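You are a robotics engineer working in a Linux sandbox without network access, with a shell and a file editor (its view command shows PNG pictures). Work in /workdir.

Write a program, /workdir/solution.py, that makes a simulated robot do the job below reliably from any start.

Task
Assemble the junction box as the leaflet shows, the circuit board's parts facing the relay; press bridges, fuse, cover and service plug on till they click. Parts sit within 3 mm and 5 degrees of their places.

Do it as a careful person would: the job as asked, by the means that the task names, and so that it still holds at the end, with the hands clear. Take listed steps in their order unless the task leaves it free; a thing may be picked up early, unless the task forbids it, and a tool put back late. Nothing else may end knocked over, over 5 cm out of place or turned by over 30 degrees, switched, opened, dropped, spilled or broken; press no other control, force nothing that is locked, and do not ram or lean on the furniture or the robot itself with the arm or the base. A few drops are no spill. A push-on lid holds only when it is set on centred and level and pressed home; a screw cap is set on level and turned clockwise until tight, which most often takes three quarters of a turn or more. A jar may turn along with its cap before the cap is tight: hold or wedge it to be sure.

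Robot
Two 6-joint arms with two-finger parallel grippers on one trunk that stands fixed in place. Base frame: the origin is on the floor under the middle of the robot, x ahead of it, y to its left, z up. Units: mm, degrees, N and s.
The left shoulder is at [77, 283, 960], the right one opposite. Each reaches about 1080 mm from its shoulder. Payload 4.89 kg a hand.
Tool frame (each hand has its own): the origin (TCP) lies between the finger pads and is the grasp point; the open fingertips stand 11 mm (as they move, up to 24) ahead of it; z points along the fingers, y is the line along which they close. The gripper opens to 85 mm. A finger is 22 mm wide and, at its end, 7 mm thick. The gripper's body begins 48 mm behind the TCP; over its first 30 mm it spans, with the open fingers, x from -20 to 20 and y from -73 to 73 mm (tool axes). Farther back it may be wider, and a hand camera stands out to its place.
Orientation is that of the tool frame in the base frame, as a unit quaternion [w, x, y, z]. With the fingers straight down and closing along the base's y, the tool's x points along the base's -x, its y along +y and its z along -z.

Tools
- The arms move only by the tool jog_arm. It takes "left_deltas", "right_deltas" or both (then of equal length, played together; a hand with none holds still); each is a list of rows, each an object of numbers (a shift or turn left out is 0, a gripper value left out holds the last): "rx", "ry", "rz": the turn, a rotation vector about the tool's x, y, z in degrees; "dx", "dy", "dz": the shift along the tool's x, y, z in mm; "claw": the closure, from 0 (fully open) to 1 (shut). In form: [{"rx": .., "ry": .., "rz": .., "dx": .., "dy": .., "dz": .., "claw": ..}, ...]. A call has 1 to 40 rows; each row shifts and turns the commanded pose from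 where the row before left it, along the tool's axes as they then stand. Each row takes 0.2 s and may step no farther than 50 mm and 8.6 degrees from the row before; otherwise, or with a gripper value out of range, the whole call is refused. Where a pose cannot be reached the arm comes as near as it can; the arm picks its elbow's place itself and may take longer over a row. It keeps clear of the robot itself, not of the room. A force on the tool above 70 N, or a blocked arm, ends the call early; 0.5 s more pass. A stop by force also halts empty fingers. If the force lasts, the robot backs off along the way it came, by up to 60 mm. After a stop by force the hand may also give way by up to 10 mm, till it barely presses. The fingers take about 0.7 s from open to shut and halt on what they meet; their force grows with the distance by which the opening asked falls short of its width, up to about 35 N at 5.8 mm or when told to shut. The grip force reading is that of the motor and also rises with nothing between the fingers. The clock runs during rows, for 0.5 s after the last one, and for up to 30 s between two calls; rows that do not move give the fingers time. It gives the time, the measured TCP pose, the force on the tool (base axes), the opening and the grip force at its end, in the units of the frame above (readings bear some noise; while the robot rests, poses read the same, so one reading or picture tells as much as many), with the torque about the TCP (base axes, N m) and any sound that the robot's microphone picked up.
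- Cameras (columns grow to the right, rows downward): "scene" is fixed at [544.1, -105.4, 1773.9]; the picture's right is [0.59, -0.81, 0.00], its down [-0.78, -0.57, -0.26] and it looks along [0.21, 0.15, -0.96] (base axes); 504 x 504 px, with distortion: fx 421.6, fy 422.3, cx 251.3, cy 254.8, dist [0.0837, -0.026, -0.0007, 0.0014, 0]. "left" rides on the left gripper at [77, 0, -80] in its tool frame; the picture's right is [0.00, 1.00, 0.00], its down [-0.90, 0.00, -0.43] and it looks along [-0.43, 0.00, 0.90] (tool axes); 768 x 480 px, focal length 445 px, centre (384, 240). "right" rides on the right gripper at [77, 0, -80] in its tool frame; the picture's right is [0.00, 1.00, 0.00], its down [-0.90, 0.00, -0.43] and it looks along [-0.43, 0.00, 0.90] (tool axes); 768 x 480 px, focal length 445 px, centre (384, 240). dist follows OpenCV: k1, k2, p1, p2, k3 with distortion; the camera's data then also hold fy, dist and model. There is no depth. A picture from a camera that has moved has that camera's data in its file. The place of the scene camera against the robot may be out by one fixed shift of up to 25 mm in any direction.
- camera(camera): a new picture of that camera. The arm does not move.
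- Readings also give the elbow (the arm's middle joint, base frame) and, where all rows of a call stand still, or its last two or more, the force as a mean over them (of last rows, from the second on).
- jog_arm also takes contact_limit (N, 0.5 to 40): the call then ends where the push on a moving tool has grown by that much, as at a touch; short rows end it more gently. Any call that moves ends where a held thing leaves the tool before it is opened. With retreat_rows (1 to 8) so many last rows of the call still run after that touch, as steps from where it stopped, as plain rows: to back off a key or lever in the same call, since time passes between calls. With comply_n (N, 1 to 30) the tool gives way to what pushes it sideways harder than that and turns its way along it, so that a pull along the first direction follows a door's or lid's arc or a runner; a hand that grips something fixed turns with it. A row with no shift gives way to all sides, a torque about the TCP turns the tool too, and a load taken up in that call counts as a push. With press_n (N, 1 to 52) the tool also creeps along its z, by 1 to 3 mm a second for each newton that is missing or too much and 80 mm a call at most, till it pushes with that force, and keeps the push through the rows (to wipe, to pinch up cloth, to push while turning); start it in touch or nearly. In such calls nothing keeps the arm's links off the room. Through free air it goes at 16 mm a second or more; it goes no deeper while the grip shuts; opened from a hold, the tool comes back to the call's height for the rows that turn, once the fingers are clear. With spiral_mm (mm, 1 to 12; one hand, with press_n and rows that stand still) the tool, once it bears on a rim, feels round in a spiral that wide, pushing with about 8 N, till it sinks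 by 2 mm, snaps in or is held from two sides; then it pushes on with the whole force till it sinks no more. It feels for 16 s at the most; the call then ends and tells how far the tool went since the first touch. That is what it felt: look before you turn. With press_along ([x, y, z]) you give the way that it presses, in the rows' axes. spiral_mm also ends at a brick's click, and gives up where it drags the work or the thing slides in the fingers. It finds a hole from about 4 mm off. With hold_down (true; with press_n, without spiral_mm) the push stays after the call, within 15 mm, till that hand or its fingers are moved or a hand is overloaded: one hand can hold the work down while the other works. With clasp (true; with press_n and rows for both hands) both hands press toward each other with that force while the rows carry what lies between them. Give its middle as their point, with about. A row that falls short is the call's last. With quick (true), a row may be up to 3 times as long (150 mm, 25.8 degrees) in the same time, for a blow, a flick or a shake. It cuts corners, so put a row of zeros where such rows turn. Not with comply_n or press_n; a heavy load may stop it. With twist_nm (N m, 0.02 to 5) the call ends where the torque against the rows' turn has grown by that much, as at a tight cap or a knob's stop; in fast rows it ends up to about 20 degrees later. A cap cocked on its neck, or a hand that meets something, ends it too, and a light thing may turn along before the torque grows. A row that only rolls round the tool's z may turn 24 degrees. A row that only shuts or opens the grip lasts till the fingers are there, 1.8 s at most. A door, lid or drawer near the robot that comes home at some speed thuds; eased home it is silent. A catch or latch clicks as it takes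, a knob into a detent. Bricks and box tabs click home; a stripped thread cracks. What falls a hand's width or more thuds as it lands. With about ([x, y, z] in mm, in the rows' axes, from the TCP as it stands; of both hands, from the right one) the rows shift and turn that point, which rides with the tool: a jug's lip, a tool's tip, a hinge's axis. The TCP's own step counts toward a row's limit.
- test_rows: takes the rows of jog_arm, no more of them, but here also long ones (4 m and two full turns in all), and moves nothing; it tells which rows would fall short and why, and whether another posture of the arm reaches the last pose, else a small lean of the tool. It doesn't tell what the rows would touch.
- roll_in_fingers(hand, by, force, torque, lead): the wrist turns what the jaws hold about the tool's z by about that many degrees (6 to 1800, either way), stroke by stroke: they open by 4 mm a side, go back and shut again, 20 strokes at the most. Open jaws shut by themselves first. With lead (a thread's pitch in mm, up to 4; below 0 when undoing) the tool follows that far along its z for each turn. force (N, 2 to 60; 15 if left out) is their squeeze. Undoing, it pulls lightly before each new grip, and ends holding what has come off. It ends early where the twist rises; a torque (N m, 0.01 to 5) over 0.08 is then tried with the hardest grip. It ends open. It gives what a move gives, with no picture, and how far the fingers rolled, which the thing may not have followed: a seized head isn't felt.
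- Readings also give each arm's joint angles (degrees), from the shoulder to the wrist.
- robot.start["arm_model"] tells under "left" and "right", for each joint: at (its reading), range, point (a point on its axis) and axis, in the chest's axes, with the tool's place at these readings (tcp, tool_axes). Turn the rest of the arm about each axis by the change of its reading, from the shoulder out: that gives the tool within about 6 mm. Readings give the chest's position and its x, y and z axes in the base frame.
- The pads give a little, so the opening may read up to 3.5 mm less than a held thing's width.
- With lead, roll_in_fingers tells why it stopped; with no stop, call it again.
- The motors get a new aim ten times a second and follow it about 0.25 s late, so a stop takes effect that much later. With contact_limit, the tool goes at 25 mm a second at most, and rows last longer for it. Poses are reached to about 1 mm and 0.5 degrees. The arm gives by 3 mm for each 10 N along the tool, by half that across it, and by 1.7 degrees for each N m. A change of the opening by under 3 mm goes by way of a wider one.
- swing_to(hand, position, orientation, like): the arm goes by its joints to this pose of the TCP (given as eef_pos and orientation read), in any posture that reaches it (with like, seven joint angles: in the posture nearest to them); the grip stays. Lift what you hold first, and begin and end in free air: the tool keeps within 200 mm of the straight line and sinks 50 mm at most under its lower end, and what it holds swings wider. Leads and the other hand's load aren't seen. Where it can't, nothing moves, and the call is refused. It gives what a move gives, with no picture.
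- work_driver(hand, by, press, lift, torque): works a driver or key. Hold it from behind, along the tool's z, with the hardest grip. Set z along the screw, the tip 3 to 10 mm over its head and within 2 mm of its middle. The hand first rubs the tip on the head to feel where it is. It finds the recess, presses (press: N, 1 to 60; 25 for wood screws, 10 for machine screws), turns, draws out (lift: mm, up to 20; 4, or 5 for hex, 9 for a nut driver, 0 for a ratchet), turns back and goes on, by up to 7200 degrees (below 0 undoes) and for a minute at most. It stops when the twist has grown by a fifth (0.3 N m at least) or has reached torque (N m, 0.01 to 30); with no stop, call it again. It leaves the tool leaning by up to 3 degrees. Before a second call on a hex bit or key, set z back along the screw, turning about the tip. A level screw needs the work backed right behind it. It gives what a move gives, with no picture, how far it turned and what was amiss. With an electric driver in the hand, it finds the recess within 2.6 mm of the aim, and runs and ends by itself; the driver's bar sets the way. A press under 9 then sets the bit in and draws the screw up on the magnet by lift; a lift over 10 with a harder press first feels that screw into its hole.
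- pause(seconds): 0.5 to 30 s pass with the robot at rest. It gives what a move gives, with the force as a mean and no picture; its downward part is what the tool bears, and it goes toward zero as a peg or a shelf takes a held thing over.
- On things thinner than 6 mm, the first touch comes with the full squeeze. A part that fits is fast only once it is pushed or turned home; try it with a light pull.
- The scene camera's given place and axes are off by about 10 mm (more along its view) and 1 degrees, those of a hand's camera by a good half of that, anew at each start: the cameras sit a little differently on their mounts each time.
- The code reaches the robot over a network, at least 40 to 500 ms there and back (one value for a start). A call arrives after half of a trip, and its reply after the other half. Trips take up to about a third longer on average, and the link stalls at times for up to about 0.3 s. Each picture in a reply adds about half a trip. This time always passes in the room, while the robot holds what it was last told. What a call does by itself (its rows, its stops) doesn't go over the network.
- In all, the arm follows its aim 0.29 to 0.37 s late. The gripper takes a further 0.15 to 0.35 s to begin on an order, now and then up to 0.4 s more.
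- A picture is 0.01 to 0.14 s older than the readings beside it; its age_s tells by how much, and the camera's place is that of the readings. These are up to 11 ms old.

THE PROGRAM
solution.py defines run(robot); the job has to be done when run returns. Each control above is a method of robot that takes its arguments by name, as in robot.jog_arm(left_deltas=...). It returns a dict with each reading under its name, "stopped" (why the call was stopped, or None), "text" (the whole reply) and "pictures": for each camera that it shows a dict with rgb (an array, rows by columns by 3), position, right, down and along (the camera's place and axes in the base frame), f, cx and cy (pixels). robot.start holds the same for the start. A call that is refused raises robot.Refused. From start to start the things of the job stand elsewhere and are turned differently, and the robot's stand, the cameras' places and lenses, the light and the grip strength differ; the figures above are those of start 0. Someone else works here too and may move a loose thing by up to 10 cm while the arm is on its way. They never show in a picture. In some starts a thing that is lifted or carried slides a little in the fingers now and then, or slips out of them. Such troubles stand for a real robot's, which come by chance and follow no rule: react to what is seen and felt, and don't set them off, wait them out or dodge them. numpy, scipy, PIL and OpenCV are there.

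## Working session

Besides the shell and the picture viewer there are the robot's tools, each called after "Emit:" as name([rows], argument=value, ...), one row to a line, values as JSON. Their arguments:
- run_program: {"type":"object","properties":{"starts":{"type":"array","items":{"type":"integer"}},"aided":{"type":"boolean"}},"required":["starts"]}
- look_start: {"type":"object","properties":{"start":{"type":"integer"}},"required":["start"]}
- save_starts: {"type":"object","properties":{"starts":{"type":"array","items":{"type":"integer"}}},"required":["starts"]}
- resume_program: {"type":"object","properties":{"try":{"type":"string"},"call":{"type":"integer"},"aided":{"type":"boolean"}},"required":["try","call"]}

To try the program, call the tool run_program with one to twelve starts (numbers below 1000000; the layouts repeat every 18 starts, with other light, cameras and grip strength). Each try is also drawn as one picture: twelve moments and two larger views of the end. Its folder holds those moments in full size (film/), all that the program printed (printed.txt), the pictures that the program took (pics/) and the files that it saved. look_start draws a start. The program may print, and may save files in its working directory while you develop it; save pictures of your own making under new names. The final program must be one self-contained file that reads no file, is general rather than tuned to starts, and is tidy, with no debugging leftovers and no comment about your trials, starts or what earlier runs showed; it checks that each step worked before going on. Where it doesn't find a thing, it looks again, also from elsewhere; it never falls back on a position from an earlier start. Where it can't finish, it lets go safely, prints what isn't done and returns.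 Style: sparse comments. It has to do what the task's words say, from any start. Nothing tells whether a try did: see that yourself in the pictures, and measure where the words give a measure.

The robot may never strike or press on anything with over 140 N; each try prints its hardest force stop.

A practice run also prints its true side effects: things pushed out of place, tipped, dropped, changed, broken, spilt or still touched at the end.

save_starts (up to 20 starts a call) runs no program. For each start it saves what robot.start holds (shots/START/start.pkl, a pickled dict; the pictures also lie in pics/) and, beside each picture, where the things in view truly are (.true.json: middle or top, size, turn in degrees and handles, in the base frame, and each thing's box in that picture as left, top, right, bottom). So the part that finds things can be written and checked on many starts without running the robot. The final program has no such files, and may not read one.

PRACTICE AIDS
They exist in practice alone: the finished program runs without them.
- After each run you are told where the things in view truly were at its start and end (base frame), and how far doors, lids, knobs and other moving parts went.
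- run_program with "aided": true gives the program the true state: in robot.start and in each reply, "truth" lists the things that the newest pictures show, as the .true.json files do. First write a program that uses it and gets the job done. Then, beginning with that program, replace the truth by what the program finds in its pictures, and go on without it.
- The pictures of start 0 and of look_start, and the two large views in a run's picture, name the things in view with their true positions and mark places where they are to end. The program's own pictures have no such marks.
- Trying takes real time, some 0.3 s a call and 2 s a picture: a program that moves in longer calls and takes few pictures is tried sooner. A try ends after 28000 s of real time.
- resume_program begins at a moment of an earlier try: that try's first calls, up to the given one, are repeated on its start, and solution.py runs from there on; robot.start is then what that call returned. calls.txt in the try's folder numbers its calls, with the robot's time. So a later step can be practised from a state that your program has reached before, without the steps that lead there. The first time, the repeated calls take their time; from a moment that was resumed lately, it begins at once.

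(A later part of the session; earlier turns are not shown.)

```bash
cd /workdir && cat src/5_job.py | sed -n 1,420p
```

```text
# ---------------------------------------------------------------- the job

MOST_STEPS = 24  # for one seat
SLOT = 3.6      # the width of the board's slot
SAG = 30.0      # how much lower a load may hang when its hold is in doubt


class Job:
    def __init__(self, robot):
        readings = dict(robot.start)
        self.arms = left, right = [Arm(robot, side, readings) for side in ("left", "right")]
        left.partner, right.partner = right, left
        self.robot, self.bench = robot, Bench()
        self.upset = False
        self.missing = []       # (kind, where it was last known to be)
        _STATE["job"] = self  #D

    def move(self, arm, goal):
        if not arm.partner.load and apart(arm.partner.aim, arm.partner.rest)[0] > 30:
            arm.partner.travel(route(self.bench, arm.partner, arm.partner.rest))
        arm.travel(route(self.bench, arm, goal))

    # ------------------------------------------------------------ looking round

    def overview(self):
        """Pictures of the whole bench, from high over it."""
        views = []
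        for arm in self.arms:
            for x, y, tilt in ((560, 390, -20), (740, 390, -5), (740, 130, -5), (560, 130, -20)):
                T = aimed(np.array([x, y * arm.outward, self.bench.floor + 420]), 0, tilt, 0)
                self.move(arm, T)
                views.append((arm, arm.look()))
        return views

    def survey(self):
        bench = self.bench
        for arm in self.arms:
            arm.travel([shifted(arm.aim, z=max(arm.rest[2, 3] - 100 - arm.aim[2, 3], 0)), arm.rest])
        views = self.overview()
        bases = [base for _, view in views for base in bench.note_large(view)]
        if not bases:
            raise Trouble("the base was not found")
        bench.base = max(bases, key=lambda base: base.score)
        self.calibrate()
        bench.loose = []
        for arm, view in views:
            view.T = view.given @ arm.mount
            bench.note_large(view)
        bench.outline = bench_outline([view for _, view in views], bench.floor, *REACH)
        for _, view in views:
            bench.note_small(view, *REACH)
        log_things(bench)  #D

    def calibrate(self):
        """Finds how the hand cameras sit, and the base's pose, from its lettering seen from all round."""
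        bench, views = self.bench, []
        for arm in self.arms[::-1]:
            target = apply(bench.base.T, [0, 0, 20])
            heading = arm.posture(shifted(downward(0), *target))[2]
            for turn, tilts, reach in ((0, (-22,), 340), (0, (18,), 260), (-80, (0, -20), 250), (-150, (-22, -35), 270),
                                       (80, (12, -5, -20), 300), (150, (-5, -22, -35), 250)):
                for tilt in tilts:
                    T = aimed(target, heading + turn, tilt, reach)
                    if arm.reaches(T, 10) and bench.rooms(arm, [T], WIDEST)[0] > 30:
                        self.move(arm, T)
                        views.append((arm, arm.look()))
                        break
        guess, x = bench.base.T, np.zeros(16)
        scales = np.array([8, 8, 8, .6, .6, .6] * 2 + [20, 20, 20, 5])

        def solution(x):
            return {arm: screw(x[6 * k:6 * k + 6]) for k, arm in enumerate(self.arms)}, guess @ pose(*x[12:])

        def misses(x):
            mounts, base = solution(x)
            return np.concatenate([(view.project(apply(base, LETTERS[k]), view.given @ mounts[arm])[0] - pixel) / 0.4
                                   for arm, view, k, pixel in seen] + [x / scales])

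        for slack in (26, 5):
            seen = [(arm, view, *letter) for arm, view in views for letter in read_letters(view, bench.base.T, slack=slack).items()]
            if min(sum(sight[0] is arm for sight in seen) for arm in self.arms) < 8:
                raise Trouble("the base's lettering was not read")
            result = least_squares(misses, x, loss="soft_l1", x_scale=scales)
            x = result.x
            mounts, bench.base.T = solution(x)
            for arm, view in views:
                arm.mount = mounts[arm]
                view.T = view.given @ arm.mount
        log("calibration", len(views), len(seen), x.round(2), "rms", (0.4 * result.fun[:-16].std()).round(2))  #D
        if np.median(abs(result.fun[:-16])) > 2:
            raise Trouble("the pictures of the base do not agree")
        bench.floor = bench.base.T[2, 3]

    def look_at(self, target, reach, merit, arms=None):
        """A picture of a point, from where it has the most merit and is easy to take."""
        options = []
        for tilts, arm in product(((0, 15, -15), (30, -30, 45, -45)), arms or self.arms):
            heading = arm.posture(shifted(downward(0), *target))[2]
            for turn, tilt in product(range(-160, 161, 40), tilts if 0 in tilts or len(options) < 6 else ()):
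                T = aimed(target, heading + turn, tilt, reach)
                if arm.reaches(T, 15) and self.bench.rooms(arm, [T], None if arm.load else WIDEST)[0] > 25:
                    effort = abs(turn) / 400 + abs(tilt) / 100 + sum(apart(arm.aim, T)) / 1500
                    options.append((merit(arm.view(T)) - effort, arm, T))
        if not options:
            raise Trouble("there is no place to look from")
        _, arm, T = max(options, key=lambda option: option[0])
        self.move(arm, T)
        if not arm.load and arm.gap < WIDEST - 5:
            arm.open_to(WIDEST)
        return arm.look()

    def look_round(self, target, reach, count, arms=None):
        views = []

        def merit(view):
            return min([norm(view.eye - old.eye) / 100 for old in views] + [2.5]) + 2 * view.sees(target[None], others=self.bench.shapes())[0]

        for _ in range(count):
            views.append(self.look_at(target, reach, merit, arms))
        return views

    def hiding_base(self, view):
        loads = [(arm.load.kind.boxes, view.tool @ arm.load.T) for arm in self.arms if arm.load and arm.load.kind is not COVER]
        return self.bench.shapes([self.bench.base]) + loads

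    def find_base(self, part=None, unlike=()):
        """Reads the base's pose anew; gives the picture, which also shows the part."""
        bench, views = self.bench, list(unlike)

        def merit(view):
            shown = len(outline_points(view, part.kind.boxes, part.T, bench.shapes([part]))[0]) if part and tells_of(view, part) else 0
            letters = len(letters_due(view, bench.base.T, self.hiding_base(view)))
            return (0, 0, 3, 3.4, 3.5, 3.5)[letters] + np.sqrt(shown) / 2 + min([norm(view.eye - old.eye) / 70 for old in views] + [2])

        for reach in (240, 260, 340, 400):
            views.append(view := self.look_at(apply(bench.base.T, [0, 0, 25]), reach, merit, [arm for arm in self.arms if arm.load]))
            others = self.hiding_base(view)
            T = base_by_letters(view, bench.base.T, others, 5, 5, 2)
            if T is None:
                guesses = [base.T @ pose(yaw=turn) for base in spot_base(view, bench.floor, *REACH) for turn in (0, 180)]
                found = [T for guess in [bench.base.T, *guesses] if (T := base_by_letters(view, guess, others, 15, 15, 2)) is not None]
                T = base_by_letters(view, found[0], others, 5, 5, 2) if found else None
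            log("   base", None if T is None else brief(inv(bench.base.T) @ T), len(letters_due(view, bench.base.T, others)))  #D
            if T is not None:
                bench.move_base(T)
                return view
        raise Trouble("the base was not found again")

    # ------------------------------------------------------------ finding a part

    def search(self, kind, near):
        """Looks for a part in any pose: round a place, and then wherever the bench shows its colour."""
        bench = self.bench
        if self.search_round(kind, near):
            return
        views, known = [view for _, view in self.overview()], bench.things
        for view in views:
            bench.note_large(view)
            bench.note_small(view, *REACH)
        new = [thing for thing in bench.all_of(kind) if thing not in known]
        bench.loose = [thing for thing in bench.loose if thing not in new]
        places = [thing.middle[:2] for thing in new] + list(islice(Hunt(views, kind, bench, *REACH).likely_places(), 4))
        if not any(self.search_round(kind, place) for place in places):
            raise Trouble(f"no {kind.name} was found")

    def search_round(self, kind, near):
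        bench = self.bench
        homes = [shifted(bench.base.T @ seat.T, z=seat.entry * share) for seat in SEATS for share in (0, 0.6)
                 if seat.kind is kind and seat not in bench.fitted]
        guesses = [T for T in homes if norm(T[:2, 3] - near) < 80]
        for reach, span in ((300, 170), (240, 70)) if kind is not COVER else ((430, 260), (400, 200)):
            views = self.look_round(np.array([*near, bench.floor + 25]), reach, 4)
            bench.refresh(views, near, span)
            thing = make_out_cover(views, bench.shapes()) if kind is COVER else Hunt(views, kind, bench, near - span, near + span).find(guesses)
            log("   made out", thing and (thing.middle, brief(thing.T), round(float(thing.score), 2)), truth_of(kind))  #D
            if not thing:
                return False
            if norm(thing.middle[:2] - near) < 60 and thing.score > 0.55:
                break
            near, guesses = thing.middle[:2], [thing.T]
        if kind is BOARD and (turned := board_way_round(views, thing.T, bench.shapes())) is not None:
            thing.T = turned
        if kind in MARKS:
            views.append(self.look_at(thing.middle, 200, lambda view: 4 * abs(unit(view.eye - thing.middle) @ thing.T[:3, 1])
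                                      * view.sees(thing.middle[None], others=bench.shapes())[0]))
            thing.T = right_way_up(views, kind, thing.T, bench.shapes())
        if thing.T[2, 2] > 0.997 and abs(thing.T[2, 3] - bench.floor) < 2.5:
            T = pose(*thing.T[:2, 3], bench.floor, yaw_of(thing.T))
            thing.T, _ = fit(views, kind, T, T, [1, 1, 0, 0, 0, 1], bench.shapes())
        thing.views, thing.score = views, 0.9
        self.take_in(thing)
        return True

    def take_in(self, thing):
        """A part that was found is loose, unless it sits in its seat."""
        bench = self.bench
        for seat, turn in product(SEATS, (0, 180) if thing.kind.symmetric else (0,)):
            home = bench.base.T @ seat.T @ pose(yaw=turn)
            off = inv(home) @ thing.T
            if seat.kind is thing.kind is not BOARD and seat not in bench.fitted and norm(off[:2, 3]) < 2.5 and norm(turn_of(off)) < 4 \
                    and off[2, 3] < (seat.entry - 4 if seat.clicks else 2):
                bench.fitted[seat] = Thing(seat.kind, home)
                if seat.clicks:
                    self.press(seat)
                return
        bench.loose.append(thing)

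    def find_board(self):
        """Takes in the board where it stands in its holder."""
        bench = self.bench
        for holder in bench.all_of(HOLDER)[:1]:
            views = self.look_round(holder.middle, 250, 2)
            for view in views:
                bench.note_near(view, holder.middle[:2])
            holder.kind, T = EMPTY_HOLDER, holder.T @ pose(z=4)
            T, share = fit(views, BARE_BOARD, T, T, [3, 1, 0, 3, 0, 2], bench.shapes())
            log("   board", share, brief(T))  #D
            if share > 0.5 and (T := board_way_round(views, T, bench.shapes())) is not None:
                bench.loose.append(Thing(BOARD, T, 0.9, views=views))
            else:
                self.missing.append((BOARD, holder.middle[:2]))
        bench.board_is_out = True
        bench.loose = [thing for thing in bench.loose if thing.kind is not HOLDER]

    def choose(self, seat):
        """The best plan for any of the loose parts that suit the seat."""
        bench = self.bench
        things = bench.all_of(seat.kind)[:bench.wanted().count(seat.kind)]
        plans = [plan for thing in things if (plan := make_plan(bench, self.arms, thing, seat))]
        if not plans:
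            for thing in things:
                self.lose(thing)
            raise Trouble(f"the {seat.kind.name} can't be gripped where it lies")
        return min(plans, key=lambda plan: plan.cost - 1000 * (not bench.stands(plan.thing)))

    def lose(self, thing):
        self.bench.loose = [other for other in self.bench.loose if other is not thing]
        self.missing.append((thing.kind, thing.middle[:2]))

    # ------------------------------------------------------------ picking up

    def measure(self, thing, views):
        """Corrects a part's pose by pictures; the last of them has to show it about where it was."""
        bench, kind = self.bench, thing.kind
        others = bench.shapes([thing])
        for some in (views[-1:], views):
            if bench.stands(thing):
                T, share = fit(some, kind, thing.T, thing.T, [3, 3, 0, 0, 0, 2], others)
            else:
                T, share = fit(some, kind, thing.T, thing.T @ pose(*kind.middle), [1, 1, 1, 1, 1, 1], others)
            log("   measured", brief(T), "share", share, "moved", brief(inv(thing.T) @ T))  #D
            if share < (0.55 if bench.stands(thing) else 0.3):
                self.lose(thing)
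                raise Trouble(f"the {kind.name} is not where it was")
        thing.T = T

    def pick(self, plan):
        arm, grip, thing, bench = plan.arm, plan.grip, plan.thing, self.bench
        near = grip.depth + 12

        def tool(back):
            return thing.T @ grip.T @ pose(z=-back)

        backs = [back for back in ((170, 140, 110, 80) if thing.kind is COVER else (110, 90, 70, 50))
                 if back > near and arm.reaches(tool(back)) and bench.rooms(arm, [tool(back)], WIDEST)[0] > 10]
        if arm.gap < WIDEST - 5:
            arm.open_to(WIDEST)
        self.move(arm, tool(backs[0] if backs else near + 10))
        views = [*thing.views, arm.look()]
        bench.note_near(views[-1], thing.middle[:2])
        self.measure(thing, views)
        arm.open_to(plan.opening)
        arm.settle(tool(near))
        self.measure(thing, [*views, arm.look()])
        if apart(arm.aim, tool(near))[0] > 1:
            arm.settle(tool(near - 2))
        arm.creep(tool(0), 4, 6)
        if apart(arm.T, tool(0))[0] > 3:
            self.lose(thing)
            raise Trouble(f"the fingers met something on the way to the {thing.kind.name}")
        arm.open_to(0)
        log("   gap", arm.gap, "force", arm.force, "off", brief(inv(tool(0)) @ arm.T))  #D
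        if not max(grip.width - 4, 0.7) < arm.gap < grip.width + 2.5:
            arm.open_to(plan.opening)
            self.lose(thing)
            raise Trouble(f"the {thing.kind.name} was not gripped")

        # The fingers centre the part and square it up.
        view = arm.look()
        off = inv(view.tool) @ thing.T @ grip.T
        held = screw(np.r_[off[:3, 3], turn_of(off)] * [1, 0, 1, 0, 1, 0]) @ inv(grip.T)
        bench.loose = [other for other in bench.loose if other is not thing]
        seen, _ = fit([view], thing.kind, view.tool @ held, view.tool @ pose(z=10), [.8, .5, .8, 0, 1, 0], bench.shapes())
        arm.load = Load(thing.kind, held, inv(view.tool) @ seen, arm.gap, plan.opening, grip.depth)
        if arm.partner.load:
            self.let_go(arm.partner)
        else:
            self.lift(arm, thing)

    def lift(self, arm, thing):
        """Lifts a part clear of its neighbours, and puts it back if it slides."""
        poses = [T for z in range(25, 100, 8) if arm.reaches(T := shifted(arm.aim, z=z))] or [shifted(arm.aim, z=25)]
        reply = arm.creep(poses[np.argmax(self.bench.rooms(arm, poses) > 8)], 4, 12)
        log("   lifted", reply["stopped"], arm.gap, arm.force)  #D
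        if self.follow_slide(arm) > 4 or reply["stopped"]:
            self.lower(arm, thing.T)
            raise Trouble(f"the {thing.kind.name} did not come up as it should")

    def follow_slide(self, arm, view=None):
        """Corrects the load's pose by as much as it has slid down in the fingers; gives that."""
        load = arm.load
        if not arm.holding:
            raise Trouble(f"the {load.kind.name} slipped out")
        if load.doubtful:
            return 0.0
        view, others = view or arm.look(), self.bench.shapes()
        down = unit(view.tool[:3, 1] * view.tool[2, 1] - UP)
        slides = np.arange(-6, 28, 0.5)
        poses = [shifted(view.tool @ load.seen, *slide * down) for slide in slides]
        scores = np.array([level_evidence(view, load.kind, T, others) for T in poses]) - 0.003 * abs(slides)
        best = scores.argmax()
        log("   hold", slides[best], scores[best], scores[slides == 0], truth_held(arm))  #D
        if abs(arm.gap - load.gap) > 2.5 or (scores[best] < 0.2 and load.kind is not BOARD):
            load.T, load.doubtful = inv(view.tool) @ shifted(view.tool @ load.T, z=-SAG), True
            return SAG
        if abs(slides[best]) < 2 or scores[best] < max(0.3, scores[slides == 0][0] + 0.2):
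            return 0.0
        T = poses[best]
        if slides[best] > 8:
            T, _ = fit([view], load.kind, T, view.tool @ pose(z=20), [.7, 0, 1, 0, 2.5, 0], others)
        change = inv(view.tool) @ T @ inv(load.seen)
        load.T, load.seen = change @ load.T, change @ load.seen
        return slides[best]

    def hand_over(self, giver, seat):
        """Turns a board that was taken flat upright, for the other hand to take by its top."""
        bench, taker = self.bench, giver.partner
        for _ in range(2):
            self.move(giver, meeting(bench, giver, seat))
            own = giver.look()
            board = Thing(BOARD, own.tool @ giver.load.T, 0.9)
            bench.loose.append(board)
            try:
                views = [own, *self.look_round(board.middle, 230, 3, [taker])]
            finally:
                bench.loose.remove(board)
            fingers = own.blockers
            for freedom in (4, 1.5):
                board.T, share = fit(views, BARE_BOARD, board.T, board.T @ pose(*BOARD.middle), [freedom] * 6, fingers)
            log("   offered", share, brief(inv(own.tool @ giver.load.T) @ board.T), truth_of(BOARD))  #D
            if share < 0.4 or not giver.holding:
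                break
            if (turned := board_way_round(views, board.T, fingers)) is not None:
                board.T = turned
            board.views = views
            giver.load.T = giver.load.seen = inv(own.tool) @ board.T
            if plans := list(direct_plans(bench, [taker], board, board.T, seat, 45)):
                bench.loose.append(board)
                try:
                    self.pick(plan := min(plans, key=lambda plan: plan.cost))
                finally:
                    self.missing, bench.loose = [], [thing for thing in bench.loose if thing is not board]
                return plan
        raise Trouble("the circuit board was not handed over")

    # ------------------------------------------------------------ putting down

    def let_go(self, arm):
        load, arm.load = arm.load, None
        arm.open_to(load.opening)
        arm.creep(arm.aim @ pose(z=-load.depth - 15), 5)

    def lower(self, arm, goal):
        """Lowers the load till it rests, and lets go."""
        thing = Thing(arm.load.kind, goal, 0.9)
        arm.creep(shifted(goal, z=-6 - SAG * arm.load.doubtful) @ inv(arm.load.T), 2, 4)
        log("   set down", brief(inv(goal) @ arm.T @ arm.load.T))  #D
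        if arm.holding and not arm.load.doubtful and self.bench.stands(thing) and max(apart(arm.T @ arm.load.T, goal)) < 3:
            self.bench.loose.append(thing)
        else:
            self.lose(thing)
        self.let_go(arm)

    def set_down(self, arm, goal):
        self.move(arm, shifted(goal, z=20) @ inv(arm.load.T))
        self.follow_slide(arm)
        self.lower(arm, goal)

    def insert(self, plan, seat):
        arm, load, bench = plan.arm, plan.arm.load, self.bench
        hover = seat.entry + (60 if seat.kind is COVER else 20)

        def tool(height, aside=(0, 0)):
            return shifted(bench.base.T @ pose(*aside) @ plan.seated, z=height) @ inv(load.T)

        def height():
            return (inv(bench.base.T @ plan.seated) @ arm.T @ load.T)[2, 3]

        def state(name, reply):  #D
            log("  ", name, brief(inv(bench.base.T @ plan.seated) @ arm.T @ load.T), arm.force, arm.gap, (reply["stopped"] or "")[15:55], reply.get("heard"))  #D
        for aside in ((0, 0), (0, 0), (0, 1.2), (0, -1.2), (2, 0), (-2, 0)):
            self.move(arm, tool(hover))
            view = arm.look()
            self.follow_slide(arm, view)
            others = self.hiding_base(view)
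            T = base_by_letters(view, bench.base.T, others, 5, 0.5, 1)
            log("   hover base", None if T is None else brief(inv(bench.base.T) @ T), len(letters_due(view, bench.base.T, others)))  #D
            if T is not None:
                bench.move_base(T)
            elif len(letters_due(view, bench.base.T, others)):
                self.find_base()
                self.move(arm, tool(hover))
                self.follow_slide(arm)
            if load.doubtful:
                raise Trouble(f"the {seat.kind.name} has slid too far in the fingers")
            arm.settle(tool(hover if seat.kind is COVER else seat.entry + 9, aside))
            arm.clicked = False
            reply = arm.creep(tool(-3, aside), 1.5, 10)
```

```bash
cd /workdir && cat src/5_job.py | sed -n 420,600p; cat dev/chaos.py; cat tmp/chaos_cfg.py
```

```text
            reply = arm.creep(tool(-3, aside), 1.5, 10)
            state("down", reply)  #D
            if not arm.holding or (height() > 2 and not arm.clicked):
                self.follow_slide(arm)
            if arm.clicked or height() < (seat.entry - 3 if seat.clicks else 2 + 7 * (seat.kind is BOARD)):
                break
            arm.creep(tool(hover, aside), 3)
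            self.find_base()
        else:
            raise Trouble(f"the {seat.name} does not go in")
        for limit in (20, 30):
            if seat.clicks and not arm.clicked:
                reply = arm.creep(tool(-16, aside), 1.5, limit)
                state(f"press {limit}", reply)  #D
        seated = bench.base.T @ plan.seated
        bench.fitted[seat] = Thing(seat.kind, self.prop_up(arm, seated) if seat.kind is BOARD else seated)
        load.opening = min(plan.grip.width + 12, plan.opening)
        self.let_go(arm)
        if seat.clicks and not arm.clicked:
            self.press(seat)

    def prop_up(self, arm, seated):
        """The board tips toward its parts as far as its wide slot lets it, unless its foot stands against that wall.

        Loose fingers rock its top away, which levers the foot there, and bring it back upright."""
        arm.creep(shifted(arm.aim, z=-12), 0.7, 3)
        arm.open_to(7)
        tool = inv(seated) @ arm.T
        tip = apply(tool, corners(finger_boxes(arm.gap)))[..., 2].min() + 1
        arm.settle(seated @ shifted(tool, y=2 - tool[1, 3]))
        for y, limit in ((tip * np.tan(np.radians(14)) - SLOT / 2 + arm.gap / 2, 3), (0.9 - arm.gap / 2, None)):
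            reply = arm.creep(seated @ shifted(tool, y=y - tool[1, 3]), 1, limit)
            log("   rocked", round(y, 1), (inv(seated) @ arm.T)[:3, 3].round(1), arm.gap, round(tip, 1), arm.force, bool(reply["stopped"]))  #D
        return seated @ pose(y=-1, roll=1)

    def press(self, seat):
        """Presses a part home with the shut fingertips."""
        bench, part = self.bench, self.bench.fitted[seat]
        for grip, arm in product(grips(seat.kind), self.arms):
            if grip.cost < 45 and takes(bench, arm, grip, part.T, part):
                _, _, y, _, top = seat.kind.grips[0]
                tool = part.T @ grip.T
                tool[:3, 3] = apply(part.T, [0, y, top]) - fingertip(0) * tool[:3, 2]
                self.move(arm, shifted(tool, z=seat.entry + 25))
                arm.open_to(0)
                arm.settle(shifted(tool, z=seat.entry + 10))
                arm.clicked = False
                reply = arm.creep(shifted(tool, z=-20), 1.5, 40)
                log("   pressed", brief(inv(tool) @ arm.T), reply["stopped"], arm.clicked)  #D
                arm.creep(shifted(tool, z=seat.entry + 25), 5)
                return

    def shows_seated(self, seat, view):
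        part, top = self.bench.fitted[seat], [0, 0, seat.kind.size[2]]
        others, freedom = self.bench.shapes([part]), [.6, .3, .4, 4, .3, .5] if seat.kind is BOARD else [.6, .6, .6, .5, .5, .7]
        T, share = fit([view], seat.kind, part.T, part.T @ pose(z=seat.entry), freedom, others)
        log("   seated", seat.name, brief(inv(part.T) @ T), share, truth_of(seat.kind, part.middle))  #D
        if seat.kind is BOARD:
            way = board_way_round([view], T, others)
            if not tells_of(view, part) or (way is not None and apart(way, T)[1] > 90):
                return False
        return share > 0.4 and norm(apply(T, top) - apply(part.T, top)) < 2.3

    def inspect(self, *seats):
        """Each part has to show in its seat, from one side or another."""
        bench, views = self.bench, []
        for seat in sorted(seats, key=lambda seat: seat.kind is not BOARD):
            own = []
            while not any(self.shows_seated(seat, view) for view in own[-1:] or views):
                if len(own) == 3:
                    self.lose(bench.fitted.pop(seat))
                    raise Trouble(f"the {seat.name} is not in its seat")
                own.append(self.find_base(bench.fitted[seat], own))
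            views += own

    # ------------------------------------------------------------ the steps

    def put_away(self, arm):
        """Sets the load down: where it hangs if it is ill held over a free place or can't be carried off, else in the open."""
        bench, load = self.bench, arm.load
        load.mishaps += 1
        self.follow_slide(arm)
        thing = Thing(load.kind, arm.T @ load.T)
        below = shifted(thing.T, z=bench.floor - apply(thing.T, load.kind.points)[:, 2].min())
        free = bench.gaps(np.pad(apply(below, load.kind.skin), ((0, 0), (0, 1)))).min() > 15
        grip = min(grips(load.kind), key=lambda grip: sum(apart(grip.T, inv(load.T))))
        goal = None if load.mishaps > 3 or (load.doubtful and free) else next(free_places(bench, arm, grip, thing), None)
        if goal is None:
            self.lower(arm, below)
        else:
            if arm.reaches(higher := shifted(arm.aim, z=25)) and arm.T[2, 3] < bench.floor + 130:
                arm.creep(higher, 3, 12)
            self.set_down(arm, goal)

    def free_hands(self):
        """After a mishap: notes what was dropped, backs the empty hands off and sets down what is still held."""
        bench = self.bench
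        for arm in sorted(self.arms, key=lambda arm: arm.holding):
            if arm.holding:
                self.put_away(arm)
                continue
            if arm.load:
                self.missing.append((arm.load.kind, apply(arm.T @ arm.load.T, arm.load.kind.middle)[:2]))
                arm.load = None
            if arm.T[2, 3] < bench.floor + 130:
                arm.creep(arm.aim @ pose(z=-50), 6)

    def step(self, seat):
        bench = self.bench
        checkpoint(self, seat.name)  #D
        if seat.kind is BOARD and not bench.board_is_out:
            self.find_board()
        if self.missing or not bench.all_of(seat.kind):
            kind, near = self.missing.pop() if self.missing else (seat.kind, bench.base.middle[:2])
            if not bench.has_all(kind):
                self.find_base()
                self.search(kind, near)
            return
        if seat.kind is COVER and bench.stands(bench.all_of(COVER)[0]):
            self.inspect(*bench.fitted)
        plan = self.choose(seat)
        log(seat.name, plan.arm.side, "grip", plan.grip.cost, "direct" if plan.seated is not None else "staged", brief(plan.thing.T))  #D
        plan.arm.failures[plan.grip] += 1
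        self.pick(plan)
        if plan.staged is not None:
            self.set_down(plan.arm, plan.staged)
        else:
            self.insert(self.hand_over(plan.arm, seat) if plan.seated is None else plan, seat)
            self.inspect(seat)
        plan.arm.failures.clear()

    def attempt(self, action, *arguments):
        """Whether an action went through; after a mishap the hands are freed first."""
        try:
            if self.upset:
                self.free_hands()
                self.upset = False
            action(*arguments)
        except (Trouble, self.robot.Refused) as trouble:
            print(f"Mishap: {trouble}")
            log("TROUBLE", trouble)  #D
            self.upset = True
        return not self.upset

    def open_seats(self):
        return [seat for seat in SEATS if seat not in self.bench.fitted]

    def assemble(self):
        steps = Counter()
        while (seats := self.open_seats()) and steps[seats[0]] < MOST_STEPS:
            steps[seats[0]] += 1
            self.attempt(self.step, seats[0])

    def withdraw(self):
        for arm in self.arms:
            self.move(arm, arm.rest)

    def finish(self):
        """Leaves the hands empty and clear, and tells what is not done."""
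        self.upset |= any(arm.load for arm in self.arms)
        any(self.attempt(self.withdraw) for _ in range(4))
        seats = self.open_seats()
        print("Not done: " + ", ".join(seat.name for seat in seats) if seats else "The junction box is assembled.")


def run(robot):
    job = Job(robot)
    try:
        if any(job.attempt(job.survey) for _ in range(3)):
            job.assemble()
    except (ArithmeticError, LookupError, ValueError, cv2.error) as error:
        raise  #D
        print(f"Stopped: {error!r}")
    job.finish()
# practice only: lets go of loads on the way to their seats
_CHAOS = dict(kinds="contactor", times=3, late=0.55, stop="bridge at K1", mishaps=6)
exec(open("/workdir/tmp/chaos_cfg.py").read())
_travel, _insert, _step = Arm.travel, Job.insert, Job.step
_drops = Counter()


def _chaos_insert(self, plan, seat):
    _STATE["chaos"] = seat if seat.name in _CHAOS["kinds"] and _drops[seat] < _CHAOS["times"] else None
    try:
        _insert(self, plan, seat)
    finally:
        _STATE["chaos"] = None


def _chaos_travel(self, waypoints, speed=42.0):
    seat = _STATE.get("chaos")
    if not (seat and self.load):
        return _travel(self, waypoints, speed)
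    _drops[seat] += 1
    rng = np.random.default_rng(int(self.readings["clock"] * 10))
    legs = list(zip([self.aim, *waypoints], waypoints))
    ends = np.cumsum([apart(*leg)[0] + 1 for leg in legs])
    at = rng.uniform(_CHAOS["late"] if not _CHAOS.get("last") else max(0, 1 - _CHAOS["last"] / ends[-1]), 1) * ends[-1]
    k = int(ends.searchsorted(at))
    _travel(self, [*waypoints[:k], self.line(*legs[k], [1 - (ends[k] - at) / (apart(*legs[k])[0] + 1)])[0]], speed)
    if tilt := _CHAOS.get("tilt", 0) * rng.choice([-1, 1]):
        bench = _STATE["job"].bench
        for z, t in product((0, 15, 30, 45, 60), (tilt, -tilt)):
            T = shifted(self.aim, z=z) @ pose(**{_CHAOS.get("axis", "pitch"): t})
            if self.reaches(T) and bench.rooms(self, self.line(shifted(self.aim, z=z), T, [.5, 1])).min() > 6:
                _travel(self, [shifted(self.aim, z=z), T], speed)
                break
    self.open_to(min(self.gap + 14, 85))
    self.load.dropped = True
    log("CHAOS", seat.name, brief(inv(_STATE["job"].bench.base.T) @ self.T @ self.load.T))
    raise Trouble("dropped on purpose")


def _chaos_step(self, seat):
    if seat.name == _CHAOS["stop"] and not self.missing:
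        raise SystemExit
    _step(self, seat)


Arm.travel, Job.insert, Job.step = _chaos_travel, _chaos_insert, _chaos_step
_run = run


def run(robot):
    try:
        _run(robot)
    except SystemExit:
        print("stopped as planned")
_CHAOS.update(kinds="cover,service plug", times=1, late=0.6, tilt=0, stop="")
```

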